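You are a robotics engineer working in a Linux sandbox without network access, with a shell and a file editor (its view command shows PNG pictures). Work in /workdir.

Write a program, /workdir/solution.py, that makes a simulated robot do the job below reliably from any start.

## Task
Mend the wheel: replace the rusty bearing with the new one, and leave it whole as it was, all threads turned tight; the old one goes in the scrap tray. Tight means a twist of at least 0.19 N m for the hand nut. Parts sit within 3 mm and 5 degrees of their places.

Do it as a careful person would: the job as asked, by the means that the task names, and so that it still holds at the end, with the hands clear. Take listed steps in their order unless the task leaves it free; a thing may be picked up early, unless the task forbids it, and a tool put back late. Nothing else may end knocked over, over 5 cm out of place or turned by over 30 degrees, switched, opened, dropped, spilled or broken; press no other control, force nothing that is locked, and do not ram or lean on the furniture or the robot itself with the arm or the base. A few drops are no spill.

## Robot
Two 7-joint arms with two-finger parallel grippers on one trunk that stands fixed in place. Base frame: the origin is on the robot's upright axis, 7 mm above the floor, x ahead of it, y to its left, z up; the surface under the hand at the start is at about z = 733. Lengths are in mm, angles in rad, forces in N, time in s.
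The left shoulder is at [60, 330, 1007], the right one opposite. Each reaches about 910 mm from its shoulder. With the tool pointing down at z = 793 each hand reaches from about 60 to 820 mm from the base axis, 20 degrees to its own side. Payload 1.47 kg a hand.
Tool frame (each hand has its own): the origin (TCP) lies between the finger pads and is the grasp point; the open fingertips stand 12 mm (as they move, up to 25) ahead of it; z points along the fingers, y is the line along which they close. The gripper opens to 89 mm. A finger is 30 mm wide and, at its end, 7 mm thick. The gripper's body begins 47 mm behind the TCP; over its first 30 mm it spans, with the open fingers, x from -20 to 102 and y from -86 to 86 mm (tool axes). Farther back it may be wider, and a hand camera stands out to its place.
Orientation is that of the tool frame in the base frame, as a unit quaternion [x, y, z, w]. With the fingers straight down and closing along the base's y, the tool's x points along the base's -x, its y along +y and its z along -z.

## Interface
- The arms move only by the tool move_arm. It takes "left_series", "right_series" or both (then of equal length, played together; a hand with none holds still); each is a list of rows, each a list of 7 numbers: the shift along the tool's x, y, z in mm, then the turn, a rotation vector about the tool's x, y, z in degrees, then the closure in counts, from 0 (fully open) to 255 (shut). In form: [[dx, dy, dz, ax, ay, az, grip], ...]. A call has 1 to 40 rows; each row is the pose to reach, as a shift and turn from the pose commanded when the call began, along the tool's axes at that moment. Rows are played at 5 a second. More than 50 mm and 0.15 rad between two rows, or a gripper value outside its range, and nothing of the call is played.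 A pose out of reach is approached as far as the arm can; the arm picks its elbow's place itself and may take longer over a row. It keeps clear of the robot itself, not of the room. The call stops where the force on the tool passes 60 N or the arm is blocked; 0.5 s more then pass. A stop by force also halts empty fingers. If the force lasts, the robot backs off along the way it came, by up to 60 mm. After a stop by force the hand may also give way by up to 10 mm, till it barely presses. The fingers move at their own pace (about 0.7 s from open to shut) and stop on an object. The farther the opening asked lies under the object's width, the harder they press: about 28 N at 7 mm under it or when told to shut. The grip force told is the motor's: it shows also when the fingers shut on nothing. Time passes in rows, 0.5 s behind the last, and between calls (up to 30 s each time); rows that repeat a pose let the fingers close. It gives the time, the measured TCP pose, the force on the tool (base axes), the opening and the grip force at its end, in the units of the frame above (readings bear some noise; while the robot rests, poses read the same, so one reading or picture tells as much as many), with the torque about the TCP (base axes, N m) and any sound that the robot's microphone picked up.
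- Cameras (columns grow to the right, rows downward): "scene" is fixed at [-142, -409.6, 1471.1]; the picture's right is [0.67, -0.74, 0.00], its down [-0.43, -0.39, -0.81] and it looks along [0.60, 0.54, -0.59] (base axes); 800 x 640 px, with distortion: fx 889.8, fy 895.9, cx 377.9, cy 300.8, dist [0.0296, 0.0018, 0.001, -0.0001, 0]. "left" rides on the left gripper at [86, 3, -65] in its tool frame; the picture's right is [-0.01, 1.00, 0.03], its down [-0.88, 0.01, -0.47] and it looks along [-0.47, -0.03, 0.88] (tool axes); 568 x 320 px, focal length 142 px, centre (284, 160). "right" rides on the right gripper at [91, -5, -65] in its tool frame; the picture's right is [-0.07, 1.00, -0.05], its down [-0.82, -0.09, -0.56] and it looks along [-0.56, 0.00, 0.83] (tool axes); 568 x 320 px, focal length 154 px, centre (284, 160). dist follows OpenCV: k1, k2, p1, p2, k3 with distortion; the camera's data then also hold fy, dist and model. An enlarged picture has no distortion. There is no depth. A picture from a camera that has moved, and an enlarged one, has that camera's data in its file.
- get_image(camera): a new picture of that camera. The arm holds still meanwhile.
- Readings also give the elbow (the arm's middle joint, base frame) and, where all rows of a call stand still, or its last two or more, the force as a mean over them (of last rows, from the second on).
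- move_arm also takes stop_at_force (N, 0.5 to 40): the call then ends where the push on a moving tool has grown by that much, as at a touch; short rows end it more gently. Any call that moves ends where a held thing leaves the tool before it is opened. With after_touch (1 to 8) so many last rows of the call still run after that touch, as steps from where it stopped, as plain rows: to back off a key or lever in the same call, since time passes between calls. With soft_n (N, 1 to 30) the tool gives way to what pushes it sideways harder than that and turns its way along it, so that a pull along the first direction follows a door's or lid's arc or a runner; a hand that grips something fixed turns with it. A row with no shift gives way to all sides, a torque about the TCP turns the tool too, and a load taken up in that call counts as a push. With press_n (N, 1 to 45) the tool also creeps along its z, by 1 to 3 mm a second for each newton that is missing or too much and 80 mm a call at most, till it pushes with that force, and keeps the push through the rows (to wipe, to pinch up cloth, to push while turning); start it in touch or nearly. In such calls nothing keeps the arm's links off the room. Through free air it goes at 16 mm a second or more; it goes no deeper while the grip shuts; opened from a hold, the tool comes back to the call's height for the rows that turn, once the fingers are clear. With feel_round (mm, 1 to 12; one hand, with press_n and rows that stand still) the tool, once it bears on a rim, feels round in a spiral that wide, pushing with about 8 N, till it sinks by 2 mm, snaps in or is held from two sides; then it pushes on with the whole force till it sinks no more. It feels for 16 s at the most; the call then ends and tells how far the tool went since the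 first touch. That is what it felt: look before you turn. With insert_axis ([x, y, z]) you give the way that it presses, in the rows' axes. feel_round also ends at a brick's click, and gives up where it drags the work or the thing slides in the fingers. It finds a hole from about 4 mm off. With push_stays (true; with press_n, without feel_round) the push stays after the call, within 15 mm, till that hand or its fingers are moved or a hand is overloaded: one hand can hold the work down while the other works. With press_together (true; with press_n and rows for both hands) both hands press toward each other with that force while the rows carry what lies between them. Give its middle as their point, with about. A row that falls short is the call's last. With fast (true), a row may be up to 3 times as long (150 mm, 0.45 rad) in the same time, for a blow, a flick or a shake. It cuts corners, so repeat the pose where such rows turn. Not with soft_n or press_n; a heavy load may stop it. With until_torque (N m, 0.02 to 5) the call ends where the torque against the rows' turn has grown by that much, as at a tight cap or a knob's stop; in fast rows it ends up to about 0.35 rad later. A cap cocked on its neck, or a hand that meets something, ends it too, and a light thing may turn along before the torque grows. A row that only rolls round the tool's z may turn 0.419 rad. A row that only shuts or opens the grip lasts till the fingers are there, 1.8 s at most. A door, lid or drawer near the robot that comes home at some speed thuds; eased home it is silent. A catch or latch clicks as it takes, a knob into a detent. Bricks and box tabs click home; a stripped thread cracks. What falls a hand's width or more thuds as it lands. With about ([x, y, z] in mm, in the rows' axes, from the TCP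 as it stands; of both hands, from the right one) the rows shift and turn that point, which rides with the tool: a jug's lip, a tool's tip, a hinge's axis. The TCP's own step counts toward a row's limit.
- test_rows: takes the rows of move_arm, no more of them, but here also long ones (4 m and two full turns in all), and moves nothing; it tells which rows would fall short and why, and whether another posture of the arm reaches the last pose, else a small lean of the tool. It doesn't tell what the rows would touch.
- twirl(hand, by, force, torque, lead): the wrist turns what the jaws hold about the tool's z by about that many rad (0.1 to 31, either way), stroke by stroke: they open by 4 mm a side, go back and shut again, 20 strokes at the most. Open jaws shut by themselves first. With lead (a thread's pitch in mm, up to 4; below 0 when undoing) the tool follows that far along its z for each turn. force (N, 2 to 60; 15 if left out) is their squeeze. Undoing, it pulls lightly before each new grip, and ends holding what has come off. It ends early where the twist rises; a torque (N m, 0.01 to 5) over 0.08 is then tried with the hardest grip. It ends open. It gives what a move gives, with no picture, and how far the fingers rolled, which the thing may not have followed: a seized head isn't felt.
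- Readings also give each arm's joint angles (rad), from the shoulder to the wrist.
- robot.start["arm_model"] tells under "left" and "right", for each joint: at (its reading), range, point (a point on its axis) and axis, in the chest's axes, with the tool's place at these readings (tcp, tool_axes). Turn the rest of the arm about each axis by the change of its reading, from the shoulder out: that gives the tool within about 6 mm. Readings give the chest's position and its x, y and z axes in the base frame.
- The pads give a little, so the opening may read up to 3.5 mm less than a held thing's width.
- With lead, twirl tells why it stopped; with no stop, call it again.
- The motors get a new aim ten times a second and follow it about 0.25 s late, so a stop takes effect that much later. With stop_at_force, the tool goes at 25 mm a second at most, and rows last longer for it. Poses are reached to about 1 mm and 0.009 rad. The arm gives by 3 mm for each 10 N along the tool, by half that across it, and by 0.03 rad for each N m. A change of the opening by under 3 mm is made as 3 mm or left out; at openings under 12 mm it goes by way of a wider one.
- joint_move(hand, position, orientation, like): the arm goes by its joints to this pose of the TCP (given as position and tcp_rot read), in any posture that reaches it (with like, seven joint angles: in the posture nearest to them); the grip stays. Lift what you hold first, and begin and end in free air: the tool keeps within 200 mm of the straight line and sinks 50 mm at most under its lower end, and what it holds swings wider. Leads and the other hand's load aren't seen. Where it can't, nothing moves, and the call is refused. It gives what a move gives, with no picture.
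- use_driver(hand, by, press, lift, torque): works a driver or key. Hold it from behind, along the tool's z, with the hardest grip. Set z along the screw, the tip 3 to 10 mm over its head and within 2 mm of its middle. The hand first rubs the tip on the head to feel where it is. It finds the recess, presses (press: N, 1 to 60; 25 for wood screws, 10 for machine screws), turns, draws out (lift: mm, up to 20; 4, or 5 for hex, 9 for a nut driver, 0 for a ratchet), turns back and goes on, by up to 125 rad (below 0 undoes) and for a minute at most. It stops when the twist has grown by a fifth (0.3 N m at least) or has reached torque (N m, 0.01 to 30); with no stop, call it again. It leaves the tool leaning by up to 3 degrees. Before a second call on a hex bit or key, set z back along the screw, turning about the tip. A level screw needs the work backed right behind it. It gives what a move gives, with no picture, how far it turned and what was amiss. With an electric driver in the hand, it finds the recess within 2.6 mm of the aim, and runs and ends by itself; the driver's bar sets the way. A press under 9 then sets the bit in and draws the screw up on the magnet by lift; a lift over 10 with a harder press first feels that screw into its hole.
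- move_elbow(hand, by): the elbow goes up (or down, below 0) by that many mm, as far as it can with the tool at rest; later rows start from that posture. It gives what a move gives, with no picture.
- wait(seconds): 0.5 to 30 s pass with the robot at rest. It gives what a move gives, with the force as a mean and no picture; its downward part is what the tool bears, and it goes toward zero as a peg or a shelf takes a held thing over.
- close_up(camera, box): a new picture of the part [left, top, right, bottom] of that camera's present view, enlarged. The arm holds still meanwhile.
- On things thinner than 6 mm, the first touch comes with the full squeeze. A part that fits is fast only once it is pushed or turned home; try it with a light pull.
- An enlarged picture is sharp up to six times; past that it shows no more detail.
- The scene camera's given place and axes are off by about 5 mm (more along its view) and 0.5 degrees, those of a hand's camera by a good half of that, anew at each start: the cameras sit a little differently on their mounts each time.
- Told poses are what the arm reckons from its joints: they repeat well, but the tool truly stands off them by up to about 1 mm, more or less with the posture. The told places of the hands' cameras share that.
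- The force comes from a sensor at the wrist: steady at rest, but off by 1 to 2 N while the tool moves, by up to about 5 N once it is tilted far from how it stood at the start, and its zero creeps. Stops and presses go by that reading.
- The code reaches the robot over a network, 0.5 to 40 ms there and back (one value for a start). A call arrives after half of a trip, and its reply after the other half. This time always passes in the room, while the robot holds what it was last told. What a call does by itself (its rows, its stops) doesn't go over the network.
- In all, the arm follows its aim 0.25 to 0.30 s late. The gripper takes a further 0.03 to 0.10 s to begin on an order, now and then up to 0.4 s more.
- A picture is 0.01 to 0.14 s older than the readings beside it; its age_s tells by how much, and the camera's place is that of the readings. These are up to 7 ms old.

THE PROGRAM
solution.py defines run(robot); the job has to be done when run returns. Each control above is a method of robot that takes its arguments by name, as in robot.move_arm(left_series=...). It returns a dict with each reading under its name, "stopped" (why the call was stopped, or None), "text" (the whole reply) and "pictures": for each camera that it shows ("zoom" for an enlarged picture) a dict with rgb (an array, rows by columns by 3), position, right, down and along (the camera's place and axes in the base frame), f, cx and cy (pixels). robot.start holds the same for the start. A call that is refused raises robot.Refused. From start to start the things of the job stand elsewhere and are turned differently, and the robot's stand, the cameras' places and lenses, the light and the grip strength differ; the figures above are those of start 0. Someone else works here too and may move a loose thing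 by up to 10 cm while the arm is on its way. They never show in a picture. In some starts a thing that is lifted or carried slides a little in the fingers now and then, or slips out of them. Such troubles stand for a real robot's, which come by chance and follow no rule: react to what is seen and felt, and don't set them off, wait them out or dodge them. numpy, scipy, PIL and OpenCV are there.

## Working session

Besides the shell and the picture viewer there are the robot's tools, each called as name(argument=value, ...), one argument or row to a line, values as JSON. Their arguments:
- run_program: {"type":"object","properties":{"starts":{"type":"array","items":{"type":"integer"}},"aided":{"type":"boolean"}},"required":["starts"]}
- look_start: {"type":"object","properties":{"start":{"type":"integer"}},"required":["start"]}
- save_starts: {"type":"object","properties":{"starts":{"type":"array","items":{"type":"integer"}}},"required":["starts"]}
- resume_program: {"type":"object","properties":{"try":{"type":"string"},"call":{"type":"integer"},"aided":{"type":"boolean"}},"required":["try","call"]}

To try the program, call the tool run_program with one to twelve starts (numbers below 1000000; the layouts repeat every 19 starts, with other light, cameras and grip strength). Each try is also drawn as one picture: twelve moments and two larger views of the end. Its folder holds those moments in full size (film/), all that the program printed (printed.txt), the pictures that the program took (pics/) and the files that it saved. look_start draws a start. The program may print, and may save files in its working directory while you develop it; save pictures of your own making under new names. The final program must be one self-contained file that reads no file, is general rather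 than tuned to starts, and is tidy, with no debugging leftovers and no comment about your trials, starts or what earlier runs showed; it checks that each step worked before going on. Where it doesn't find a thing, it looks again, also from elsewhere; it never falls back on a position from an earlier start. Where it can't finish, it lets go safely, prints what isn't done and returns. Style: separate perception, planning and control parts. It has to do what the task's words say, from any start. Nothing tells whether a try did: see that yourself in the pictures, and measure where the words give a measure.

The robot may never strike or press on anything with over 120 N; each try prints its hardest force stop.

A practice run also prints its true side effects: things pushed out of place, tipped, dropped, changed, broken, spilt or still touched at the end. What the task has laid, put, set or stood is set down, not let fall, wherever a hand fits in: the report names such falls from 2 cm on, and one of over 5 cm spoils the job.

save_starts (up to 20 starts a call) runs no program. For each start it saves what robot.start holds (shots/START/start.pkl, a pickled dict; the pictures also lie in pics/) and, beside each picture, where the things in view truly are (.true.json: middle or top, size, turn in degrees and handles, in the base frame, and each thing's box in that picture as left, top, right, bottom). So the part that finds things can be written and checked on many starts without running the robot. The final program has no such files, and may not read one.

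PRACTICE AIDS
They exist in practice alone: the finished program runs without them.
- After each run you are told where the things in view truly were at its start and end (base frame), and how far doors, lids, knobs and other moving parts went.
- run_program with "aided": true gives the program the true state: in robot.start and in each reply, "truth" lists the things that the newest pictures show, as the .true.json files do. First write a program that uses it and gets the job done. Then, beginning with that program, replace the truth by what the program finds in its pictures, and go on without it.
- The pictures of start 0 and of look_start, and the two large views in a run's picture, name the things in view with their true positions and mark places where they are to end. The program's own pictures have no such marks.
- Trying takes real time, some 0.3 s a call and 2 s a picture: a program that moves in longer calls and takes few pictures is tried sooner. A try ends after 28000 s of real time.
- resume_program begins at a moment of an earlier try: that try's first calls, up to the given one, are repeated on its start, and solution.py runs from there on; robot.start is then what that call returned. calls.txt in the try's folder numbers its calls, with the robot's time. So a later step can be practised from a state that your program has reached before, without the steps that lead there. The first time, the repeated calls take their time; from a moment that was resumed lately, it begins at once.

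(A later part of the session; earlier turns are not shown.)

```bash
cd /workdir && cat src/12_bench.py
```

```text
# ======================================================================================
# Perception: the bench and what lies on it
# ======================================================================================

def stands_out(colours, usable, cell):
    """Which cells of a top view differ from the bench's speckled surface in colour, or lie within an outline."""
    tones = tones_of(cv2.GaussianBlur(colours, (0, 0), 2.2 / cell))
    u, v = np.meshgrid(*(np.linspace(-1, 1, n) for n in usable.shape), indexing="ij")
    terms = np.dstack([np.ones_like(u), u, v, u * u, u * v, v * v])
    limits = np.array([0.24, 0.11, 0.06])
    odd = (np.abs(tones - np.median(tones[usable], axis=0)) / limits).max(axis=2)
    for _ in range(3):
        plain = usable & (odd < 0.6)
        odd = (np.abs(tones - terms @ np.linalg.lstsq(terms[plain], tones[plain], rcond=None)[0]) / limits).max(axis=2)
    slopes = np.linalg.norm(np.gradient(tones * [1, 2, 3], axis=(0, 1)), axis=(0, 3))
    outlined = ndimage.binary_closing((slopes > 2.8 * np.median(slopes[usable])) & usable, np.ones((3, 3)))
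    return (ndimage.binary_opening((odd > 1) & usable, np.ones((3, 3)))
            | ndimage.binary_erosion(ndimage.binary_fill_holes(outlined), np.ones((5, 5))))


class Bench:
    """The bench top: its height, and its outline as far back as the leaflet."""
    CELL, SPAN = 2.5, 520.0

    def __init__(self, views, foot):
        self.foot = np.array(foot, float)
        ticks = np.arange(-self.SPAN, self.SPAN + 1, self.CELL)
        self.offsets = np.dstack([*np.meshgrid(ticks, ticks, indexing="ij"), np.zeros((len(ticks),) * 2)])
        self.sides = self._find_sides(views)

    @property
    def z(self):
        return self.foot[2]

    @property
    def cells(self):
        return self.foot + self.offsets

    def depth_inside(self, points):
        return np.min([distance - (points - self.foot) @ normal for normal, distance in self.sides], axis=0)

    def _find_sides(self, views):
        """Left, front, right and leaflet side: straight edges that fall together in all top views."""
        slopes = []
        for view in views:
            seen = ndimage.binary_erosion(view.sees(self.cells), iterations=4)
            seen &= np.linalg.norm(self.offsets, axis=2) < self.SPAN
            logs = np.log(cv2.GaussianBlur(view.colours(self.cells), (0, 0), 1.2) + 6)
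            tones = np.dstack([logs.mean(axis=2), 3 * (logs[..., 1] - logs[..., 2]), 3 * (logs[..., 1] - logs[..., 0])])
            slopes.append((self.offsets[seen][:, :2], np.stack(np.gradient(tones, axis=(0, 1)), axis=-1)[seen]))
        bins = int(self.SPAN / self.CELL) + 1

        def profile(angle):
            normal = turn([0, 0, angle])[:2, 0]
            tangent = normal[::-1] * [1, -1]
            strengths = []
            for offsets, slope in slopes:
                near = (np.abs(offsets @ tangent) < 200) & (offsets @ normal > 90)
                index = (offsets[near] @ normal / self.CELL).astype(int)
                across, along = slope[near] @ normal, slope[near] @ tangent
                steps = across / np.sqrt((across ** 2 + 4 * along ** 2).sum(axis=1, keepdims=True) + 0.012 ** 2)
                count = np.bincount(index, minlength=bins)
                mean = np.linalg.norm([np.bincount(index, step, bins) for step in steps.T], axis=0) / (count + 15)
                strengths.append(ndimage.maximum_filter1d(mean, 3))
            return np.sort(strengths, axis=0)[-2] + 0.3 * np.mean(strengths, axis=0)

        def side(angle, strength):
            return turn([0, 0, angle])[:, 0], self.CELL * (np.argmax(strength > 0.75 * strength.max()) + 1)

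        def frame_strength(back):
            return sum(profile(back + quarter).max() for quarter in (90, 180, 270))

        back = max(np.arange(-60, 61, 3.0), key=frame_strength)
        back = max(back + np.arange(-2, 2.1, 1.0), key=frame_strength)
        back = max((a for a in back + np.array([-90, 0, 90]) if abs(a) < 75), key=lambda a: self._clutter(slopes, a))
        leaflet = max(back + np.arange(-14, 15, 1.0), key=lambda angle: profile(angle)[:int(320 / self.CELL)].max())
        return [side(angle, profile(angle)) for angle in (back + 90, back + 180, back + 270, leaflet)]

    @staticmethod
    def _clutter(slopes, angle):
        """How much print shows beyond the wheel in that direction."""
        normal = turn([0, 0, angle])[:2, 0]
        busy = [np.linalg.norm(slope[(np.abs(offsets @ (normal[::-1] * [1, -1])) < 150) & (offsets @ normal > 170)
                                     & (offsets @ normal < 330), 0], axis=1) > 0.04 for offsets, slope in slopes]
        return np.concatenate(busy).mean()

    def _behind_stack(self, view, girth):
        eye = view.frame.p - self.foot
        return np.any([np.linalg.norm((self.offsets + (eye - self.offsets) * z / eye[2])[..., :2], axis=2) < r
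                       for r, z in ((girth, 65), (girth, 90), (28, 115), (15, 145))], axis=0)

    def covered(self, views, girth):
        """The cells that differ from the bare bench, or that no view shows. girth is the stack's radius."""
        inside = self.depth_inside(self.cells) > 8
        votes = np.zeros(inside.shape, int)
        for view in views:
            seen = view.sees(self.cells) & inside & ~self._behind_stack(view, girth)
            marks = ndimage.binary_dilation(stands_out(view.colours(self.cells), seen, self.CELL), iterations=2)
            votes += np.where(ndimage.binary_fill_holes(marks), 2, -3) * seen
        return inside & (votes >= 0)


def spot_tray(views, places):
    """The likeliest pose of the tray's square rim, with its middle at one of the places."""
    rim = places.mean(axis=0)
    guesses = []
    for size, yaw in itertools.product((101, 109, 117), np.arange(0, 90, 6.0)):
        R = turn([0, 0, yaw])
        points, along = rim + size * TRAY.points @ R.T, TRAY.along @ R.T
        scores = np.mean([view.agreement(points, along, places - rim, 2.2) for view in views], axis=0)
        guesses.append(Sighting(TRAY, Frame(places[scores.argmax()], R), size, float(scores.max())))
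    return best_of(guesses)


def best_of(sightings):
    return max(sightings, key=lambda sighting: sighting.score)


def poses_about(shape, scale, middle, leans):
    """A part with its middle at a point and its axis leaning by each of these angles, all round."""
    turns = [turn(way * UP) @ turn([0, lean, 0]) @ turn(spin * UP)
             for lean in leans if lean <= 90 or shape in (CAP, BEARING)
             for way in np.linspace(0, 360, int(20 * np.sin(np.radians(lean))) + 1, endpoint=False)
             for spin in ((0, 11, 22, 34) if shape is NUT else (0,))]
    return [Sighting(shape, Frame(middle - R[:, 2] * scale * shape.height / 2, R), scale) for R in turns]


def find_standing(views, shape, scale, spot, reach):
    """The best fit of a part that stands on either end within reach of a spot."""
    guesses = poses_about(shape, scale, spot + scale * shape.height / 2 * UP, (0, 180))
    guesses = scan(views, guesses, lattice(FLAT, reach, 2.0), 1.1)[:3]
    guesses = scan(views, guesses, lattice(FLAT, 4, 1.0), 0.7)
    return best_of(refine(views, guess, FLAT, [UP]) for guess in guesses)


def find_fallen(views, shape, scale, middle, reach):
    """The best fit of a part that lies in any way within reach of a point, in views that know what to expect."""
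    shifts = (lattice(FLAT, reach, 3.0)[:, None] + lattice([UP], 12, 3.0)).reshape(-1, 3)
    likely = np.ones(len(shifts))
    for view in views:
        size = int(1.5 * shape.radius * view.pixels_per_mm(middle)) + 1
        strange, shown = view.probe(cv2.blur(view.strange, (size, size)), middle[None], shifts)
        likely = np.minimum(likely, np.where(shown, strange, 1)[:, 0])
    shifts = shifts[likely >= min(0.6 * likely.max(), 0.2)]
    guesses = scan(views, poses_about(shape, scale, middle, range(0, 181, 18)), shifts, 1.5)[:12]
    guesses = scan(views, guesses, lattice(np.eye(3), 3, 1.0), 0.9)[:4]
    return best_of(refine(views, guess, np.eye(3), np.eye(3), reaches=(2.5, 1.8, 1.2, 0.8)) for guess in guesses)


def find_on_axle(view, stack, name, below):
    """The fit of the topmost part on the axle; its frame is as far off the stack's as the part is off its seat."""
    seat = SEATS[name]
    shape = Shape.joined([seat.mounted], screens=[built_up(below)])
    guesses = [replace(stack, shape=shape).turned(a * UP) for a in (range(0, 45, 5) if seat.shape is NUT else [0])]
    turns = [UP] * (seat.shape is NUT)
    if seat.shape is WASHER:
        return refine([view], scan([view], guesses, lattice(FLAT, 6, 1.0), 0.7)[0], FLAT)
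    guess = scan([view], guesses, np.arange(-2, AXLE.height - seat.foot, 0.5)[:, None] * UP, 0.7)[0]
    found = refine([view], guess, [UP], turns, reaches=(1.2, 0.8, 0.6))
    return found if found.score > 0.6 else refine([view], found, np.eye(3), np.eye(3))


def find_in_hand(view, guess):
    """The fit of a held part where it was gripped, and its best fit anywhere between the pads."""
    x, y, z = view.hand[0].R.T
    slid = scan([view], [guess.turned(a * y) for a in range(-18, 19, 6)], lattice([x, z], 9, 1.0), 0.7)[0]
    return refine([view], guess, [x, y, z], reaches=(0.8, 0.6)), refine([view], slid, [x, y, z], [y])
```

```bash
cd /workdir && cat src/20_planning.py src/21_site.py
```

```text
# ======================================================================================
# Planning
# ======================================================================================

@dataclass(frozen=True)
class Pose:
    """A tool pose. heading is the compass direction of the camera's side, and is not wrapped.

    tilt leans the fingers from straight down toward the heading; roll turns the tool about them.
    """
    p: np.ndarray
    heading: float
    tilt: float = 0.0
    roll: float = 0.0

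    @property
    def frame(self):
        R = turn([0, 0, self.heading]) @ turn([0, -self.tilt, 0]) @ np.diag([1.0, -1, -1]) @ turn([0, 0, self.roll])
        return Frame(np.asarray(self.p, float), R)

    @staticmethod
    def of(frame, near=None):
        heading, roll = (near.heading, near.roll) if near else (0.0, 0.0)
        R = frame.R @ turn([0, 0, -roll])
        heading += wrap(bearing_of(R[:, 1]) + 90 - heading)
        return Pose(frame.p, heading, float(np.degrees(np.arctan2(R[2, 0], -R[2, 2]))), roll)

    def shifted(self, by):
        return replace(self, p=self.p + np.asarray(by, float))

    def at_height(self, z):
        return self.shifted((z - self.p[2]) * UP)

    def angle_to(self, other):
        return float(np.hypot(abs(other.heading - self.heading) + abs(other.roll - self.roll), other.tilt - self.tilt))

    def steps_to(self, goal, step, swing):
        count = int(max(np.linalg.norm(goal.p - self.p) / step, self.angle_to(goal) / swing)) + 1
        ends = [np.array([*pose.p, pose.heading, pose.tilt, pose.roll]) for pose in (self, goal)]
        return [Pose(v[:3], *v[3:]) for v in np.linspace(*ends, count + 1)[1:]]


class Reach:
    """What one arm can reach, from the lengths of its links."""
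    FOLDED = 125.0

    def __init__(self, start, name):
        model = start["arm_model"][name]
        joints = np.array(model["point"], float)
        self.shoulder = np.array(start["chest position"]) + joints[0]
        self.length = np.linalg.norm(joints[3] - joints[0]) + np.linalg.norm(joints[4] - joints[3])
        hand, fingers = np.array(model["tcp"]) - joints[4], np.array(model["axis"][6])
        self.hand_length = abs(hand @ fingers)
        self.hand_offset = np.linalg.norm(np.cross(hand, fingers))

    def outward(self, point):
        """The heading at which the wrist's last joint is in the middle of its range."""
        return bearing_of(point - self.shoulder)

    def unwound(self, pose):
        middle = self.outward(pose.p)
        return replace(pose, heading=middle + wrap(pose.heading - middle))

    def spare(self, pose):
        """By how much the arm could both stretch and fold farther than this pose needs."""
        fingers = pose.frame.R[:, 2]
        wrist = pose.p - self.hand_length * fingers - self.shoulder
        span = np.hypot(wrist @ fingers, np.linalg.norm(np.cross(wrist, fingers)) - self.hand_offset)
        return min(self.length - span, span - self.FOLDED)


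def upward(tilt):
    """The upward direction in the frame of a tool at this tilt."""
    return Pose(UP, 0, tilt).frame.R[2]


@dataclass(frozen=True)
class Hold:
    """How a part sits in the fingers, and what that grip is good for.

    foot is the middle of its underside in the tool's frame, tilt the tool's tilt for setting it down,
    and play by how much more than the part's width the fingers open.
    """
    use: str
    foot: np.ndarray
    tilt: float
    width: float
    play: float = 14.0

    @staticmethod
    def by_tips(use, width, tips, tilt=0.0):
        """The hold that has the fingers' lowest point at this height over the part's underside."""
        return Hold(use, np.array([-15.0 * np.sign(tilt), 0, tip_reach(width)]) - tips * upward(tilt), tilt, width)

    def pose(self, spot, heading):
        return Pose(spot - Pose(spot, heading, self.tilt).frame.R @ self.foot, heading, self.tilt)


# Width, fingertip height and tilt of each grip. The lower bearing is taken aslant, so that the
# axle's tip passes in front of the palm. The last two leave the lower end free for the other hand.
GRIPS = {"cap": (26, 3.5, 0), "nut": (37, 3, 0), "washer": (51.5, -1, 0), "upper bearing": (43.7, 12.7, 0),
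         "wheel": (49.6, 33, 0), "spacer": (28, 15.5, 0), "lower bearing": (43.7, -2, 40),
         "bearing's body": (34.8, 11, 0), "cap's rim": (26, 13.5, 0)}
# Radius, lower end and upper end of the wall by which a fallen part can be gripped.
WALLS = {CAP: (13, 0, 16), NUT: (19, 0, 13), WASHER: (25.8, 0, 4), BEARING: (21.9, 0, 9), SPACER: (14, 0, 29.6),
         WHEEL: (24.8, 29, 52)}


def gripper_points(opening):
    """Points on the outside of the gripper, in its own frame."""
    half, tip = opening / 2, tip_reach(opening)
    rings = [((-15, -7, 0, 7, 15), (half, half + 7), (tip,)), ((-15, 0, 15), (half, half + 7), (tip - 12,)),
             ((-15, 15), (half, half + 13), (tip - 25, tip - 40)), ((-14, 14), (half + 25,), (tip - 48,)),
             ((-20, 20), (10, 35, 62 + 0.27 * opening), (-47, -77)), ((70, 110), (22,), (-50,)),
             ((-70,), (30,), (-100,)), ((-45, 45), (25,), (-130, -180))]
    return np.array([(x, side * y, z) for ring in rings for x, y, z in itertools.product(*ring) for side in (-1, 1)])


@dataclass(eq=False)
class Part:
    """A part of the wheel, where it was last seen or put, and the grips and looks that have failed to find it."""
    name: str
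    seen: Sighting
    missed: list = field(default_factory=list)
    not_at: list = field(default_factory=list)
    cramped: bool = False

    @property
    def hull(self):
        return self.seen.frame.outer(self.seen.shape.hull * self.seen.scale)

    @property
    def radius(self):
        return flat_distance(self.hull, self.seen.middle).max()

    @property
    def height(self):
        return np.ptp(self.hull[:, 2])

    @property
    def foot(self):
        return np.array([*self.seen.middle[:2], self.hull[:, 2].min()])

    @property
    def flipped(self):
        return self.seen.axis[2] < 0 and self.seen.shape in (CAP, BEARING)

    def distrust(self, pose):
        return 10 * sum(np.trace(pose.frame.R @ other.frame.R.T) > 2.8 for other in self.missed)


class Obstacles:
    """What the hand must keep off. Posts are upright cylinders: x, y, top and radius."""
    LEAFLET_LEAN = np.radians(15)

    def __init__(self, site, but=None, near=None):
        def nearby(posts):
            posts = np.reshape(posts, (-1, 4))
            return posts if near is None else posts[flat_distance(posts, near) < 150]

        self.foot, self.scale, self.leaflet = site.stack.frame.p, site.scale, site.bench.sides[-1]
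        self.stack = built_up(tuple(site.mounted))
        plate = site.on_axle(11) + lattice([side[0] for side in site.bench.sides[:2]], 42, 14) * site.scale
        rim = site.tray.frame.outer(np.clip(TRAY.points * 1.25, -0.5, 0.5) * site.tray.scale)
        self.known = nearby([(*point, 8) for point in plate] + [(*point, 3) for point in rim] + [
            (*(part.foot + part.height * UP), part.radius) for part in site.loose if part is not but])
        self.unknown = nearby([(*point[:2], site.bench.z + 34, 0) for point in site.clutter])

    @staticmethod
    def _gap_to_posts(points, posts):
        beside = flat_distance(points[:, None], posts) - posts[:, 3]
        return np.maximum(beside, points[:, 2:] - posts[:, 2]).min(initial=99)

    def gap(self, points):
        """The least gap between these points and the stack, the leaflet and the other known things."""
        offsets, (normal, distance) = points - self.foot, self.leaflet
        leaflet = (distance - offsets @ normal) * np.cos(self.LEAFLET_LEAN) + offsets[:, 2] * np.sin(self.LEAFLET_LEAN)
        return min(self._gap_to_posts(points, self.known), leaflet.min(), self.stack.gap(offsets / self.scale).min())

    def doubt(self, points):
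        """Grows from 0 to 10 as the points come near places that may be covered."""
        return 6 - np.clip(self._gap_to_posts(points, self.unknown), -8, 12) / 2


class Site:
    """All that is known of the bench: what is on the axle, what lies about, and where there is room."""

    def __init__(self, bench, stack):
        self.bench, self.stack = bench, stack
        self.mounted = {name: Part(name, self.seated(seat)) for name, seat in SEATS.items()}
        self.loose = []
        self.tray = None
        self.clutter = np.zeros((0, 3))

    @property
    def scale(self):
        return self.stack.scale

    @property
    def girth(self):
        return built_up(tuple(self.mounted)).radius * self.scale

    @property
    def tray_floor(self):
        return self.tray.frame.p - (TRAY_HEIGHT - TRAY_FLOOR) * UP

    def on_axle(self, height):
        return self.stack.frame.p + height * self.scale * UP

    def seated(self, seat):
        sighting = Sighting(seat.shape, upright(*self.on_axle(seat.foot)), self.scale)
        return sighting.turned([180 * seat.flipped, 0, 0])

    def surfaces(self, but):
        """The surfaces of the bench, the axle and all parts but one."""
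        parts = [part.seen for part in (*self.mounted.values(), *self.loose) if part is not but]
        return [quads(self.bench.cells[::6, ::6] - 2 * UP)] + [
            thing.frame.outer(faces * self.scale)
            for thing in (replace(self.stack, shape=AXLE), *parts) for faces in thing.shape.surfaces]

    def hold_for(self, use, on_bench):
        width, tips, tilt = GRIPS[use]
        return Hold.by_tips(use, width * self.scale, (max(tips, 0.4) if on_bench else tips) * self.scale, tilt)

    def depth_in_tray(self, points):
        return self.tray.scale / 2 - np.abs(self.tray.frame.inner(points)[..., :2]).max(axis=-1)

    def lies_in_tray(self, part):
        return self.depth_in_tray(part.foot) > 10 and part.foot[2] < self.tray_floor[2] + 8

    def stands_free(self, part):
        """Whether a part stands on one end on the open bench."""
        return (abs(part.seen.axis[2]) > 0.99 and abs(part.foot[2] - self.bench.z) < 3 and len(part.missed) < 2
                and not part.cramped and self.depth_in_tray(part.foot) < 0
                and flat_distance(part.foot, self.stack.frame.p) > max(self.girth, 50) + 30)

    def keep_clutter(self, points):
        """Note those of these covered places that no known thing accounts for."""
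        unknown = (flat_distance(points, self.stack.frame.p) > 55) & (self.depth_in_tray(points) < -14)
        for part in self.loose:
            unknown &= flat_distance(points, part.foot) > part.radius + 16
        self.clutter = points[unknown]

    def hiding_places(self):
        """Points near which a lost part may lie: unexplained patches, the stack, the tray and the parked wheel."""
        places, points = [], self.clutter
        while len(points):
            crowd = (flat_distance(points[:, None], points) < 20).sum(axis=1)
            if crowd.max() < 10:
                break
            places.append(points[crowd.argmax()] + 11 * UP)
            points = points[flat_distance(points, places[-1]) > 32]
        ring = unit(lattice(FLAT, 1, 1))
        places += list(self.on_axle(16) + 48 * ring) + list(self.tray_floor + 11 * UP + 34 * ring[::2] @ self.tray.frame.R.T)
        places += [self.on_axle(height) for height in range(55, 156, 20)]
        if "wheel" in self.mounted:
            places += list(self.on_axle(99) + 48 * ring)
        return places + [point for part in self.loose if part.seen.shape is WHEEL for point in part.foot + 44 * UP + 48 * ring]

    def best_pose(self, reach, hold, spot, headings=None, part=None):
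        """The pose for a hold at a spot that leaves the hand the most room."""
        obstacles = Obstacles(self, part, spot)
        middle, span = reach.outward(spot), 70 if hold.tilt > 30 else 130
        headings = middle + (np.arange(-span, span + 1, 10) if headings is None else wrap(headings - middle))
        shell = gripper_points(hold.width + hold.play)
        options = []
        for pose in (hold.pose(spot, heading) for heading in headings if abs(heading - middle) < 150):
            way_down = np.vstack([pose.frame.outer(shell) + rise * UP for rise in (0, 25, 50)])
            room = min(obstacles.gap(way_down), 3 * reach.spare(pose.shifted(60 * UP)), 18)
            if room > 0:
                cost = obstacles.doubt(way_down) + 2 * abs(pose.heading - middle) / span
                options.append((room - cost - (part.distrust(pose) if part else 0), pose))
        if not options:
            raise Trouble("there is no room for the hand")
        return max(options, key=lambda option: option[0])[1]

    def has_room(self, reach, hold, spot, headings=None, part=None):
        try:
            self.best_pose(reach, hold, spot, headings, part)
        except Trouble:
            return False
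        return True

    def viewpoints(self, reach, part):
        """Three poses from which the hand's camera sees a part past the stack, from sides well apart."""
        obstacles, middle = Obstacles(self), part.seen.middle
        marks = (part.hull[::7] - self.stack.frame.p) / self.scale
        options = []
        for swing, ahead, aside in itertools.product((-100, -50, 0, 50, 100), (-90, -30, 20), (-70, 0, 70)):
            heading = reach.outward(middle) + swing
            pose = Pose(middle + turn(heading * UP) @ [ahead, aside, 75], heading, 10)
            while obstacles.gap(pose.frame.outer(gripper_points(FULL_OPENING))) < 15 and pose.p[2] < self.bench.z + 230:
                pose = pose.shifted(10 * UP)
            if flat_distance(pose.p, self.stack.frame.p) < 130:
                pose = pose.at_height(max(pose.p[2], self.bench.z + 180))
            eye = pose.frame.outer([88, 0, -65])
            if reach.spare(pose) > 5 and pose.p[2] < self.bench.z + 230:
                shown = obstacles.stack.shows(marks, (eye - self.stack.frame.p) / self.scale).mean()
                options.append((shown - abs(swing) / 1500 - (aside != 0) * (ahead + 100) / 400, unit(eye - middle), pose))
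        if not options:
            raise Trouble(f"the {part.name} lies out of reach")
        chosen = []
        for _ in range(3):
            chosen.append(max(options, key=lambda option: option[0] + min(
                [0.6] + [np.linalg.norm(option[1] - other[1]) for other in chosen])))
        return sorted((option[2] for option in chosen), key=lambda pose: pose.heading)

    def free_spot(self, radius, users, reserved=()):
        """A roomy place on the bench that suits all these pairs of arm and hold. reserved are posts to be kept free."""
        spots = self.bench.cells[::4, ::4].reshape(-1, 3)
        spots = spots[self.bench.depth_inside(spots) > max(55, radius + 5)]
        obstacles = Obstacles(self)
        posts = np.vstack([obstacles.known, obstacles.unknown, (*self.on_axle(0), self.girth), *reserved])
        room = (flat_distance(spots[:, None], posts) - posts[:, 3]).min(axis=1) - radius
        merit = np.minimum(room, 38) + 0.15 * np.minimum(self.bench.depth_inside(spots) - radius, 80)
        order = np.argsort(0.04 * flat_distance(spots, self.stack.frame.p) - merit)
        for spot in spots[order[room[order] > 3]]:
            if all(reach.spare(hold.pose(spot + rise * UP, reach.outward(spot))) > 10
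                   for reach, hold in users for rise in (0, 160)) and all(self.has_room(*user, spot) for user in users):
                return spot
        raise Trouble("there is no free place on the bench")

    def route(self, start, goal, shell):
        """Poses that lead up from start, level over all things and down to goal, for a tool with these outer points."""
        if flat_distance(start.p, goal.p) < 8 and start.angle_to(goal) < 8:
            return [goal]
        obstacles = Obstacles(self)
        obstacles.known = np.vstack([obstacles.known, (*self.on_axle(AXLE.height), 18)])
        height = max(min(start.p[2], goal.p[2]), self.bench.z + 80)
        for pose in [start] + start.steps_to(goal, 15, 10):
            points = pose.at_height(height).frame.outer(shell)
            while obstacles.gap(points) < 7 or points[:, 2].min() < self.bench.z + 58:
                height, points = height + 3, points + 3 * UP
                if height > self.bench.z + 400:
                    raise Trouble("there is no clear way")
        return [start.at_height(max(height, start.p[2])), goal.at_height(max(height, goal.p[2])), goal]


class Rescue:
    """Grips for a part that lies in any way, each with the tilt at which it is then set down."""
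    TILTS = (-20, 0, 22, 45, 60)
    LEAST_TILT, MOST_TILT, RIGHTS_ITSELF = -22.0, 52.0, 26.0
    PLAY = 9.0

    def __init__(self, site, reach, part):
        self.site, self.reach, self.part, self.seen = site, reach, part, part.seen
        self.obstacles = Obstacles(site, part, part.seen.middle)
        self.hull = part.hull - part.seen.middle
        radius, low, high = np.array(WALLS[self.seen.shape]) * site.scale
        self.diameter = 2 * radius
        self.wall = self.seen.frame.outer(np.linspace(low, high, 20)[:, None] * UP) - self.seen.middle
        self.wall_length = high - low

    def best(self):
        """The pose for gripping, and the hold."""
        options = [option for heading, width in self._ways() for tilt in self.TILTS
                   for option in self._grips(Pose(self.seen.middle, heading, tilt), width)]
        if not options:
            raise Trouble(f"the fingers cannot get at the {self.part.name}")
        return max(options, key=lambda option: option[0])[1:]

    def _ways(self):
        """Headings at which the pads meet the part's wall or else its ends, with its width there."""
        middle, along, upright_share = self.reach.outward(self.seen.middle), bearing_of(self.seen.axis), abs(self.seen.axis[2])
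        swings = range(0, 360, 20) if upright_share > 0.95 else (0, 12, -12, 180, 168, 192)
        ways = [(along + swing, self.diameter) for swing in swings]
        if upright_share < 0.6:
            ways += [(along + swing, self.seen.shape.height * self.seen.scale) for swing in (-90, 90)]
        return [(middle + wrap(heading - middle), width) for heading, width in ways if abs(wrap(heading - middle)) < 145]

    def _grips(self, attitude, width):
        R = attitude.frame.R
        opening = np.ptp(self.hull @ R[:, 1]) + self.PLAY if self.seen.shape is not WHEEL else width + self.PLAY
        shell = np.vstack([gripper_points(opening), gripper_points(width)[:20]])
        for aside in (-12, -8, -4, 0, 4, 8, 12):
            for depth in np.arange(14, -10, -2.0):
                middle = np.array([aside, 0, tip_reach(width) - depth])
                pose = attitude.shifted(-R @ middle)
                points, bite = pose.frame.outer(shell), self._bite(R, middle, width)
                if bite < 2.5 or points[:, 2].min() < self.site.bench.z + 1 or self.reach.spare(pose.shifted(70 * UP)) < 3:
                    continue
                if self.site.depth_in_tray(pose.p) > 0 and points[:, 2].min() < self.site.tray_floor[2] + 1:
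                    continue
                room = self.obstacles.gap(np.vstack([points - back * R[:, 2] for back in (0, 15, 30)]))
                if room > 0.5:
                    hold, gain = self._hold(attitude, middle, width, opening)
                    cost = self.obstacles.doubt(points) / 2 + abs(attitude.tilt) / 20 + self.part.distrust(pose)
                    yield 1.5 * min(bite, 8) + 2 * min(room, 4) + gain - cost, pose, hold

    def _bite(self, R, middle, width):
        """How much of the part lies between the pads."""
        def depth_in_pad(points):
            return np.minimum(15 - np.abs(points[..., 0]), tip_reach(width) - points[..., 2])

        if width != self.diameter:
            return depth_in_pad(middle) + 4
        return self.wall_length * np.clip(depth_in_pad(middle + self.wall @ R) / min(2.5, self.wall_length / 4), 0, 1).mean()

    def _hold(self, attitude, middle, width, opening):
        """The hold that sets the part down as nearly upright as can be, and what that is worth."""
        R, shape = attitude.frame.R, self.seen.shape
        ends = [self.seen.axis @ R] + [-self.seen.axis @ R] * bool(shape is not CAP or self.seen.axis[2] < -0.5)
        upright_at = min((np.degrees(np.arctan2(end[0], -end[2])) for end in ends), key=lambda tilt: abs(tilt - 15))
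        tilt = np.clip(upright_at, self.LEAST_TILT, self.MOST_TILT)
        rights = width == self.diameter and abs(tilt - upright_at) < self.RIGHTS_ITSELF
        tilt = tilt if rights else attitude.tilt
        up = upward(tilt)
        underside = (self.hull @ R @ up).min()
        fall = max(underside - ((gripper_points(width) - middle) @ up).min(), 0)
        hold = Hold("rescue", middle + (underside - fall) * up, tilt, width, opening - width)
        return hold, 12 * rights - fall
```

```bash
cd /workdir && cat src/30_control.py src/31_hand.py
```

```text
# ======================================================================================
# Control
# ======================================================================================

class Link:
    """The robot, with its latest readings and the number of snaps that it has heard."""

    def __init__(self, robot):
        self.robot, self.readings = robot, robot.start
        self.snaps = 0

    def call(self, name, **arguments):
        try:
            reply = getattr(self.robot, name)(**arguments)
        except self.robot.Refused as refusal:
            raise Trouble(f"{name} was refused: {refusal}") from refusal
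        if "left_position" in reply:
            self.readings = reply
        self.snaps += any("heard" in line and "snap" in line for line in reply["text"].splitlines())
        return reply


class Camera:
    def __init__(self, link, name, arm=None):
        self.link, self.name, self.arm = link, name, arm
        self.mount = upright(0, 0, 0)

    def _view(self, picture):
        return View(picture, self.mount, self.arm and (self.arm.tool, self.arm.opening))

    def look(self):
        return self._view(self.link.call("get_image", camera=self.name)["pictures"][self.name])

    def close_up(self, point, radius, wide=None):
        """An enlarged picture of a ball of that radius; the plain one if it is out of view."""
        wide = wide or self.look()
        if not wide.frames(wide.project(point)):
            return wide
        pixels = wide.project(point + radius * unit(lattice(np.eye(3), 1, 1)))
        low, high = np.maximum(pixels.min(axis=0), 0), np.minimum(pixels.max(axis=0), wide.size)
        half = np.maximum(high - low, wide.size[1] / 6) / 2
        middle = np.clip((low + high) / 2, half, wide.size - half)
        box = [int(round(v)) for v in (*(middle - half), *(middle + half))]
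        return self._view(self.link.call("close_up", camera=self.name, box=box)["pictures"]["zoom"])

    def finger_views(self):
        wide = self.look()
        return [self.close_up(self.arm.tool.outer([0, y, -2]), 22, wide) for y in (-46, 46)]


class Arm:
    """One arm. It keeps track of the pose last commanded, from which the robot counts its rows."""
    SHUT = 255.0

    def __init__(self, link, name):
        self.link, self.name = link, name
        self.side = 1 if name == "left" else -1
        self.reach = Reach(link.robot.start, name)
        self.camera = Camera(link, name, self)
        self.aim = self.tool
        self.pose = self.reach.unwound(Pose.of(self.aim))
        self.closure = 0.0
        self.first_posture = [float(angle) for angle in self._read("joint angles")]
        self.hampered = False

    def _read(self, key):
        return self.link.readings[f"{self.name}_{key}"]

    @property
    def tool(self):
        return Frame(np.array(self._read("position"), float), Rotation.from_quat(self._read("tcp_rot")).as_matrix())

    @property
    def opening(self):
        return float(self._read("opening"))

    @property
    def force(self):
        return np.array(self.link.readings.get(f"{self.name}_mean force", self._read("ft_force")), float)

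    @property
    def moment(self):
        return np.array(self._read("moment"), float)

    @property
    def bent_back(self):
        """Whether the wrist is bent the other way than in the first posture, as it is for slanted grips."""
        return self._read("joint angles")[5] * self.first_posture[5] < 0

    def _rows(self, poses):
        relative = [self.aim.inverse() @ pose.frame for pose in poses]
        return [[float(v) for v in (*frame.p, *Rotation.from_matrix(frame.R).as_rotvec(degrees=True), self.closure)]
                for frame in relative]

    def _play(self, rows, **options):
        return self.link.call("move_arm", **{f"{self.name}_series": rows}, **options)["stopped"]

    def _take_measured_pose(self):
        self.aim = self.tool
        self.pose = Pose.of(self.aim, near=self.pose)

    def move(self, *goals, step=45.0, swing=8.0, dwell=0, **options):
        """Go through these poses in straight lines. Returns why it stopped early, or None."""
        poses = []
        for goal in goals:
            poses += (poses[-1] if poses else self.pose).steps_to(goal, step, swing)
        poses += poses[-1:] * dwell
        while poses:
            count = next((i for i, pose in enumerate(poses[:40]) if self.pose.angle_to(pose) > 165), 40)
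            batch, poses = poses[:count], poses[count:]
            stopped = self._play(self._rows(batch), **options)
            if stopped:
                self.pose = min(batch, key=lambda pose: np.linalg.norm(pose.frame.R - self.tool.R))
                self._take_measured_pose()
                return stopped
            self.aim, self.pose = batch[-1].frame, batch[-1]
        return None

    def travel(self, *goals, **options):
        """Move through free air, and make sure of having arrived."""
        stopped = self.move(*goals, **options)
        miss = self.tool.p - self.aim.p
        if stopped or np.linalg.norm(miss) > 6:
            self._take_measured_pose()
            self.hampered = "left the tool" not in str(stopped)
            raise Trouble(f"the {self.name} arm did not get there: {stopped}")
        lean = Rotation.from_matrix(self.tool.R @ self.aim.R.T).as_rotvec(degrees=True)
        self.aim = Frame(self.aim.p + 0.4 * miss, turn(0.4 * lean) @ self.aim.R)

    def unwind(self, pose):
        """Go to a pose in free air by the joints, into a posture like the first one."""
        self.hampered = False
        self.link.call("joint_move", hand=self.name, position=[float(v) for v in pose.p], like=self.first_posture,
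                       orientation=[float(v) for v in Rotation.from_matrix(pose.frame.R).as_quat()])
        self.pose = pose
        self._take_measured_pose()

    def set_opening(self, opening):
        """The opening that the fingers take with the next move."""
        self.closure = float(np.clip(self.SHUT * (1 - opening / FULL_OPENING), 0, self.SHUT))

    def grip(self, opening):
        self.set_opening(opening)
        self._play([[0.0] * 6 + [self.closure]])


class Hand(Arm):
    """An arm's dealings with a part: taking, setting down, pressing home and screwing."""
    PITCH = 1.75
    STROKE = 270.0
    TIGHT = 0.33

    def __init__(self, link, name):
        super().__init__(link, name)
        self.part = self.hold = self.carried = None

    @property
    def shell(self):
        """Outer points of the gripper and of what it holds, in the tool's frame."""
        points = [gripper_points(self.opening), [(0, 0, tip_reach(self.opening))]]
        if self.part:
            hull = self.part.seen.shape.hull
            points += [self.carried.outer(hull[::len(hull) // 100] * self.part.seen.scale), [self.hold.foot]]
        return np.vstack(points)

    @property
    def middle_heading(self):
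        """The heading at which the wrist, pointing down, could turn equally far both ways."""
        return self.pose.heading - self.side * np.degrees(self._read("joint angles")[6])

    @property
    def has_hold(self):
        return abs(self.opening - self.hold.width) < 4

    def touch_down(self, pose, force=3.0, doubt=4.0):
        """Go down, slowly once within doubt of a pose, till the hand bears. Returns how far over the pose that is."""
        near = pose.shifted(doubt * UP)
        touched = self.pose.p[2] > near.p[2] + 1 and self.move(near, stop_at_force=force)
        if not (touched or self.move(pose.shifted(-(doubt + force) * UP), step=1.6, stop_at_force=force)):
            raise Trouble("there is nothing to bear on")
        self.check_hold()
        return float(self.tool.p[2] - pose.p[2])

    def feel_in(self):
        """Feel round with a light push till the held part sinks."""
        self._play([[0.0] * 6 + [self.closure]], press_n=10, feel_round=5, insert_axis=[float(v) for v in -self.aim.R[2]])
        self._take_measured_pose()
        self.check_hold()

    def press(self, force, lowest):
        """Push down in steps, giving way to side loads, up to this force, a snap or this height. Then ease off."""
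        free, snaps, opening = self.force, self.link.snaps, self.opening
        for _ in range(16):
            load = self.force - free
            if load[2] > force or self.link.snaps > snaps or self.tool.p[2] < lowest or abs(self.opening - opening) > 6:
                break
            if self.move(self.pose.shifted([*load[:2] / 6, -min(4, (force - load[2]) / 2.5 + 0.6)]), step=2.5):
                break
        dbg("pressed", load, self.tool.p[2] - lowest, self.link.snaps)
        self.move(replace(self.pose, p=self.tool.p), step=8)
        self.check_hold()

    def close_on(self, width):
        self.grip(0)
        if abs(self.opening - width) > 3.6:
            raise Trouble(f"the fingers shut to {self.opening:.0f} mm, not {width:.0f}")

    def check_hold(self):
        if self.part and not self.has_hold:
            raise Trouble(f"the {self.part.name} has left the fingers")

    def note_hold(self, part, hold):
        self.part, self.hold = part, replace(hold, width=self.opening)
        self.carried = self.tool.inverse() @ part.seen.frame
        self.carried = self.carried.shifted(-self.tool.inner(part.seen.middle) * [0, 1, 0])

    def take(self, part, hold, pose, from_bench=False):
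        """Bring the fingers round a part and shut them. from_bench has them feel for the bench first."""
        if from_bench:
            sweep = (tip_reach(hold.width) - tip_reach(hold.width + hold.play)) * np.cos(np.radians(hold.tilt))
            rise = self.touch_down(pose.shifted(-(sweep + 0.4) * UP))
            blocked = rise > 2.5
            self.move(pose.shifted(rise * UP))
        else:
            near = pose.shifted(5 * unit(self.pose.p - pose.p))
            blocked = self.move(near, stop_at_force=5) or self.move(pose, step=2.0, stop_at_force=5)
            blocked = blocked and np.linalg.norm(self.tool.p - pose.p) > 2.5
        if blocked:
            raise Trouble(f"a finger met something beside the {part.name}")
        self.close_on(hold.width)
        self.note_hold(part, replace(hold, foot=self.tool.inner(pose.frame.outer(hold.foot)) * [1, 0, 1]))

    def lift(self, by, step=10.0):
        self.travel(self.pose.shifted(by * UP), step=step)
        self.check_hold()

    def forget_part(self):
        self.part.seen = replace(self.part.seen, frame=self.tool @ self.carried)
        self.part = self.hold = self.carried = None

    def let_go(self):
        self.grip(self.hold.width + self.hold.play)
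        self.forget_part()

    def _along_thread(self, pose, angle):
        return replace(pose, heading=pose.heading + angle).shifted(self.PITCH * angle / 360 * UP)

    def _regrip(self, pose):
        """Let go of the nut, swing the fingers round it to this pose and take it again."""
        self.grip(self.hold.width + self.hold.play)
        self.travel(pose, swing=23)
        self.close_on(self.hold.width)

    def _is_on_thread(self):
        """A light pull on the held nut tells whether its thread has hold."""
        pose, height = self.pose, self.tool.p[2]
        self.move(pose.at_height(height + 3), dwell=1)
        risen = self.tool.p[2] - height
        self.move(pose)
        return risen < 1.3

    def unscrew(self):
        """Turn the held nut off its thread, stroke by stroke."""
        heading = self.pose.heading
        for _ in range(14):
            self.travel(self._along_thread(self.pose, self.STROKE), swing=23)
            if not self._is_on_thread():
                return
            self._regrip(replace(self.pose, heading=heading))
        raise Trouble("the nut does not come off")

    def screw_on(self, home):
        """Turn the held nut, which bears on its thread, down to the pose home and tighten it."""
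        lowest = home.p[2] + 0.6
        start, caught = home.at_height(max(self.tool.p[2] - 1.0, lowest)), False
        for stroke in range(16):
            end = self._along_thread(start, -self.STROKE)
            self.move(start)
            if self.move(end, swing=23 if end.p[2] > home.p[2] else 8, until_torque=0.15):
                self.check_hold()
                if self._tighten(end.heading - 20):
                    return
            elif not caught:
                caught = self._is_on_thread()
                if not caught and stroke >= 2:
                    raise Trouble("the nut does not find its thread")
            start = replace(home, heading=home.heading + wrap(self.pose.heading - home.heading, 45))
            start = start.at_height(max(self.pose.p[2] if caught else self.tool.p[2], lowest))
            self._regrip(start)
            start = start if caught else start.shifted(-UP)
        raise Trouble("the nut does not come tight")

    def _tighten(self, last_heading):
        """Turn on in steps, small ones where it is stiff. Returns whether the twist came up to the mark."""
        angle = 0.0
        while self.pose.heading > last_heading:
            angle = 0.7 if self.moment[2] > 0.14 else min(angle + 0.6, 6)
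            self.move(self._along_thread(self.pose, -angle))
            self.check_hold()
            if self.moment[2] > self.TIGHT:
                dbg("tight", self.moment[2])
                return True
        return False
```

```bash
cd /workdir && sed -n 1,330p src/40_job.py
```

```text
# ======================================================================================
# The job
# ======================================================================================

class Crew:
    """Both hands at the bench: getting about, and finding out where things are."""
    SURE = 0.5
    LOOKOUTS = ((-130, 200, 300), (-20, 215, 270), (-220, 150, 240))

    def __init__(self, robot):
        self.link = Link(robot)
        self.hands = [Hand(self.link, name) for name in ("left", "right")]
        self.site = self.worker = None
        self.surveys = 0
        self.missing = []
        self.tray_checked = False

    def other(self, hand):
        return self.hands[hand is self.hands[0]]

    @staticmethod
    def spare(hand, spot):
        return hand.reach.spare(Pose(spot + 130 * UP, 0)) - 8

    def hand_for(self, spot, preferred):
        return preferred if self.spare(preferred, spot) > 0 else max(self.hands, key=lambda hand: self.spare(hand, spot))

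    def rest_pose(self, hand):
        spot = np.array([300.0, hand.side * 480, self.site.bench.z + 310])
        return Pose(spot, hand.reach.outward(spot))

    def unwind(self, hand):
        """Bring an arm back into its first posture, well above the bench."""
        hand.move(hand.pose.at_height(max(hand.pose.p[2], self.site.bench.z + 240)))
        with contextlib.suppress(Trouble):
            hand.unwind(self.rest_pose(hand))

    def rest(self, hand):
        pose = self.rest_pose(hand)
        if np.linalg.norm(hand.pose.p - pose.p) > 10:
            hand.travel(*self.site.route(hand.pose, pose, hand.shell))

    def go(self, hand, goal):
        """Bring a hand to a pose, with the other one out of the way."""
        self.rest(self.other(hand))
        if hand.bent_back and goal.tilt < 15 and not hand.part:
            self.unwind(hand)
        hand.travel(*self.site.route(hand.pose, goal, hand.shell), step=30 if hand.part else 45)
        hand.check_hold()

    def look_out(self, foot, offset):
        """Put both hands where their cameras overlook the bench, and return what they see."""
        for hand in sorted(self.hands, key=lambda hand: hand.side * hand.pose.p[1]):
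            spot = foot + np.multiply(offset, [1, hand.side, 1])
            pose = Pose(spot, hand.reach.outward(spot), 40)
            hand.set_opening(FULL_OPENING)
            if self.site:
                while Obstacles(self.site).gap(pose.frame.outer(hand.shell)) < 25:
                    pose = pose.shifted(-10 * self.site.bench.sides[-1][0])
                hand.travel(*self.site.route(hand.pose, pose, hand.shell))
            else:
                hand.travel(pose)
        return [hand.camera.look() for hand in self.hands]

    def survey(self):
        """Find the wheel, the bench and the tray."""
        cameras = [hand.camera for hand in self.hands]
        views = [camera.look() for camera in (*cameras, Camera(self.link, "scene"))]
        foot = spot_wheel(views)
        self.surveys += 1
        views = self.look_out(foot, self.LOOKOUTS[0 if self.surveys % 2 else 2]) + views
        for camera, *own in zip(cameras, views, views[2:]):
            camera.mount = mount_from_fingers(camera.finger_views())
            for view in own:
                view.frame = view.told @ camera.mount
        close = [camera.close_up(foot + 90 * UP, 100, view) for camera, view in zip(cameras, views)]
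        guesses = [Sighting(WHOLE_STACK, upright(*foot), scale) for scale in (0.9, 0.95, 1.0)]
        stack = scan(close, guesses, lattice(np.eye(3), 30, 3), 1.6)[0]
        stack = refine(close, stack, np.eye(3), resize=True, reaches=(4, 2.5, 1.5, 1.2))
        dbg("far", stack.frame.p, stack.scale, stack.score)
        if stack.score < 0.4:
            raise Trouble("the wheel is not to be seen")
        site = Site(Bench(views, stack.frame.p), stack)
        self.map_bench(site, views)
        self.site, self.worker = site, max(self.hands, key=lambda hand: self.spare(hand, foot))

    def map_bench(self, site, views):
        cells = site.bench.cells[::2, ::2]
        covered = site.bench.covered(views, site.girth)[::2, ::2]
        likely = (ndimage.uniform_filter(covered * 1.0, 22) > 0.2) & (flat_distance(cells, site.stack.frame.p) > 90)
        if not likely.any():
            raise Trouble("the tray is not to be seen")
        tray = spot_tray(views, cells[likely] + TRAY_HEIGHT * UP)
        if not site.tray or scan(views, [site.tray], lattice(FLAT, 6, 2), 2.2)[0].score < 0.6 * tray.score:
            site.tray = tray
        for part in list(site.loose):
            if covered[flat_distance(cells, part.foot) < part.radius].mean() < 0.15:
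                self.note_missing(part)
        site.keep_clutter(cells[covered])
        dbg("map", site.tray.frame.p, site.tray.scale, site.tray.score, [(round(bearing_of(n)), d) for n, d in site.bench.sides])

    def gauge(self):
        """Feel the bench's height, fit the stack and the working camera to each other, then the other camera."""
        site, hand = self.site, self.worker
        hold = Hold.by_tips("feel", 30, 0)
        pose = site.best_pose(hand.reach, hold, site.free_spot(40, [(hand.reach, hold)]))
        hand.set_opening(30)
        self.go(hand, pose.shifted(58 * UP))
        rise = hand.touch_down(pose, doubt=8)
        dbg("bench", site.bench.z, rise)
        if rise > 8:
            site.clutter = np.vstack([site.clutter, pose.at_height(site.bench.z).p])
            raise Trouble("something lies where the bench seemed bare")
        views = []
        for swing in (-110, 110, 0):
            self.hover_over_axle(swing)
            views.append(hand.camera.close_up(site.on_axle(100), 70))
        stack = refine(views, site.stack, np.eye(3), resize=True, reaches=(3, 1.8))
        stack = replace(stack, frame=upright(*stack.frame.p[:2], site.bench.z + rise))
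        hand.camera.mount, site.stack = mount_from_stack(hand.camera.finger_views(), views, stack, hand.camera.mount)
        dbg("stack", site.stack.frame.p, site.stack.scale, site.stack.score)
        site.bench.foot[2] += rise
        site.tray = replace(site.tray, frame=site.tray.frame.shifted(rise * UP))
        for name, part in site.mounted.items():
            part.seen = site.seated(SEATS[name])
        self.look_out(site.bench.foot, self.LOOKOUTS[0])
        camera = self.other(hand).camera
        views = [camera.close_up(site.on_axle(90), 100)]
        camera.mount = mount_from_stack(camera.finger_views(), views, site.stack, camera.mount)[0]
        dbg("helper", scored(views, site.stack).score, camera.mount.p, Rotation.from_matrix(camera.mount.R).as_rotvec(degrees=True))

    def hover_over_axle(self, swing=0.0):
        spot = self.site.on_axle(0) + 185 * UP
        self.worker.set_opening(FULL_OPENING)
        self.go(self.worker, Pose(spot, self.worker.reach.outward(spot) + swing))

    def note_missing(self, part):
        if part in self.site.loose:
            self.site.loose.remove(part)
        self.missing.append(part)

    def passes_for(self, part, found, view):
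        """Whether a find has the part's colour and is not some other part."""
        others = [*self.site.loose, *self.site.mounted.values()]
        warm = found.shape in (CAP, SPACER) or part.name == "rusty bearing"
        return ((found.warmth(view) > RUSTY) == warm and found.middle[2] > self.site.bench.z - 2 and not any(
            other is not part and other.seen.shape is found.shape and np.linalg.norm(other.seen.middle - found.middle) < 12
            for other in others))

    def finds(self, part, wides):
        """The best fit of a part at each place where it may lie, and how many times as good as a chance fit that is."""
        site, shape, surfaces = self.site, part.seen.shape, self.site.surfaces(part)
        places = sorted(site.hiding_places(), key=lambda place: flat_distance(place, part.seen.middle) - place[2] / 10)
        on_bench = [part.seen.middle] + [place for place in places if place[2] < site.bench.z + 13.5]
        for standing, place in [(True, place) for place in on_bench] + [(False, place) for place in places]:
            views = [hand.camera.close_up(place, shape.radius + 32, wide)
                     for hand, wide in zip(self.hands, wides) if wide.sees(place)]
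            for view in views if standing else views[1:]:
                if standing:
                    found = find_standing([view], shape, site.scale, np.array([*place[:2], site.bench.z]), 30)
                else:
                    found = find_fallen([each.expect(surfaces) for each in views], shape, site.scale, place, 24)
                dbg("  cand", standing, place, found.middle, found.axis, round(found.score, 2), round(found.warmth(view), 2))
                if self.passes_for(part, found, view):
                    refuted = sum(np.linalg.norm(found.middle - spot) < 15 for spot in part.not_at)
                    yield found, found.score / (0.34 if standing else 0.17) * 0.6 ** refuted

    def search(self, part):
        """Look for a part from one lookout after the other, until it is found."""
        site, best, best_merit = self.site, None, 1.1
        for offset in self.LOOKOUTS:
            wides = self.look_out(site.bench.foot, offset)
            self.map_bench(site, wides)
            for found, merit in self.finds(part, wides):
                if merit > best_merit:
                    best, best_merit = found, merit
                if merit > 2.1:
                    break
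            if best_merit > 1.7:
                break
        if not best:
            raise Trouble(f"the {part.name} is not to be seen")
        dbg("found", part.name, best.middle, best.axis, best.score)
        part.seen, part.missed = best, []
        self.missing.remove(part)
        site.loose.append(part)
        site.keep_clutter(site.clutter)

    def look_at_seat(self, name):
        """See the topmost part on the axle from above. Returns its fit and the view."""
        site, part = self.site, self.site.mounted[name]
        self.hover_over_axle()
        seated = site.seated(SEATS[name])
        view = self.worker.camera.close_up(seated.middle + 4 * UP, seated.shape.radius + 16)
        found = find_on_axle(view, site.stack, name, tuple(site.mounted)[:-1])
        dbg("seat", name, found.frame.p - site.stack.frame.p, round(found.score, 2), "warmth", round(found.warmth(view), 2))
        if found.score < 0.45:
            self.note_missing(site.mounted.pop(name))
            raise Trouble(f"the {part.name} is not on the axle")
        part.seen = replace(seated, frame=seated.frame.shifted(found.frame.p - site.stack.frame.p))
        part.seen = part.seen.turned(bearing_of(found.frame.R[:, 0]) * UP)
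        return found, view

    def look_at_standing(self, hand, part, hold):
        """Hover over a loose part and see just where it stands. Returns whether it stands the expected way up."""
        site, flipped = self.site, part.flipped
        spot = np.array([*part.foot[:2], site.tray_floor[2] if site.lies_in_tray(part) else site.bench.z])
        pose = site.best_pose(hand.reach, hold, spot, part=part)
        hand.set_opening(hold.width + 30)
        self.go(hand, pose.at_height(spot[2] + max(part.height + 50, 82)))
        view = hand.camera.close_up(spot + part.height / 2 * UP, part.radius + 20)
        found = find_standing([view], part.seen.shape, site.scale, spot, 16)
        dbg("standing", part.name, found.middle, found.middle - part.seen.middle, found.axis[2], round(found.score, 2), "warmth", round(found.warmth(view), 2))
        if found.score < 0.55:
            self.note_missing(part)
            raise Trouble(f"the {part.name} is not where it was")
        part.seen = found
        return part.flipped == flipped

    def look_at_fallen(self, hand, part):
        """See from several sides just how a part lies."""
        site, middle, views = self.site, part.seen.middle, []
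        hand.set_opening(FULL_OPENING)
        for pose in site.viewpoints(hand.reach, part):
            self.go(hand, pose)
            views.append(hand.camera.close_up(middle, part.seen.shape.radius + 22).expect(site.surfaces(part)))
        found = find_fallen(views, part.seen.shape, site.scale, middle, 15)
        dbg("fallen", part.name, found.middle, found.middle - middle, found.axis, round(found.score, 2), len(views))
        if found.score < 0.24:
            part.not_at.append(middle)
            self.note_missing(part)
            raise Trouble(f"the {part.name} is not where it seemed to be")
        part.seen = found

    def look_at_tray(self):
        """Make sure of the tray's place from above."""
        site, hand = self.site, self.hand_for(self.site.tray_floor, self.worker)
        heading = hand.reach.outward(site.tray.frame.p)
        hand.set_opening(FULL_OPENING)
        self.go(hand, Pose(site.tray.frame.p + turn(heading * UP) @ [-60, 0, 155], heading, 10))
        view = hand.camera.look()
        places = site.tray.frame.p + lattice(FLAT, 120, 4)
        tray = spot_tray([view], places[flat_distance(places, site.stack.frame.p) > 90])
        dbg("tray", tray.frame.p, tray.frame.p - site.tray.frame.p, tray.scale, tray.score)
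        if tray.score < 0.4:
            self.map_bench(site, self.look_out(site.bench.foot, self.LOOKOUTS[0]))
            raise Trouble("the tray is not to be seen")
        site.tray = refine([view], tray, FLAT, [UP], resize=True, reaches=(4, 2))
        site.keep_clutter(site.clutter)
        self.tray_checked = True


class Job(Crew):
    """The repair, as a series of steps that each start from what is known by then.

    wanted tells which part belongs in each seat, fast how many seats, from the bottom, are done with,
    driven which part was last pressed or screwed home, and tries how often the topmost was checked.
    """
    SETBACKS = 25
    PUSH_FITS = {"wheel": 38, "upper bearing": 27, "cap": 0}  # the opening at which the fingertips bear on each

    def __init__(self, robot):
        super().__init__(robot)
        self.new = self.rusty = None
        self.wanted = {}
        self.fast = self.tries = self.rescues = 0
        self.driven = None

    @property
    def scrapped(self):
        return self.rusty in self.site.loose and self.site.lies_in_tray(self.rusty)

    # ---- on the bench ----

    def pick_up(self, hand, part, use):
        """Pick up a part that stands on the bench, with the grip for this use if there is room for that."""
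        site = self.site
        hold = site.hold_for(use, on_bench=True)
        if site.has_room(hand.reach, hold, part.foot, None, part) and not self.look_at_standing(hand, part, hold):
            return
        headings = bearing_of(part.seen.frame.R[:, 0]) + np.arange(22.5, 360, 45) if use == "nut" else None
        if not site.has_room(hand.reach, hold, part.foot, headings, part):
            part.cramped = True
            return
        pose = site.best_pose(hand.reach, hold, part.foot, headings, part)
        hand.set_opening(hold.width + hold.play)
        hand.travel(pose.at_height(hand.pose.p[2]), pose.at_height(part.foot[2] + max(part.height, 20) + 34), step=20)
        part.missed.append(pose)
        hand.take(part, hold, pose, from_bench=GRIPS[use][1] < 2)
        part.missed, part.not_at = [], []
        site.loose.remove(part)
        hand.lift(30)

    def rescue(self, part):
        """Pick up a part that has fallen or lies awkwardly. The hands take turns at trying."""
        site = self.site
        self.rescues += 1
        hand = self.hand_for(part.foot, self.worker if self.rescues % 3 else self.other(self.worker))
        self.look_at_fallen(hand, part)
        if site.stands_free(part):
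            return
        pose, hold = Rescue(site, hand.reach, part).best()
        dbg("rescue", pose, hold)
        before = pose.shifted(-30 * pose.frame.R[:, 2])
        hand.set_opening(hold.width + hold.play)
        self.go(hand, before)
        part.missed.append(pose)
        hand.take(part, hold, pose)
        part.missed, part.not_at, part.cramped, self.rescues = [], [], False, 0
        site.loose.remove(part)
        clear = before if flat_distance(part.foot, site.stack.frame.p) > 12 else pose.at_height(site.bench.z + 200)
        hand.travel(pose.shifted(4 * UP), clear, step=8)

    def set_down(self, hand, spot):
        part, pose = hand.part, self.site.best_pose(hand.reach, hand.hold, spot)
        self.site.clutter = np.vstack([self.site.clutter, spot])
        self.go(hand, pose.shifted(40 * UP))
        rise = hand.touch_down(pose)
        dbg("set down", part.name, spot, pose.heading, "rise", rise)
        if rise > 10:
            raise Trouble(f"the {part.name} met something on its way down")
        hand.let_go()
        hand.lift(50, step=15)
        lean = np.cross(part.seen.axis * np.sign(part.seen.axis[2]), UP)
        if np.linalg.norm(lean) < 0.6:
            part.seen = part.seen.turned(unit(lean) * np.degrees(np.arcsin(np.linalg.norm(lean))))
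        part.seen = replace(part.seen, frame=part.seen.frame.shifted(spot - part.foot))
        self.site.loose.append(part)
        self.site.keep_clutter(self.site.clutter)
```

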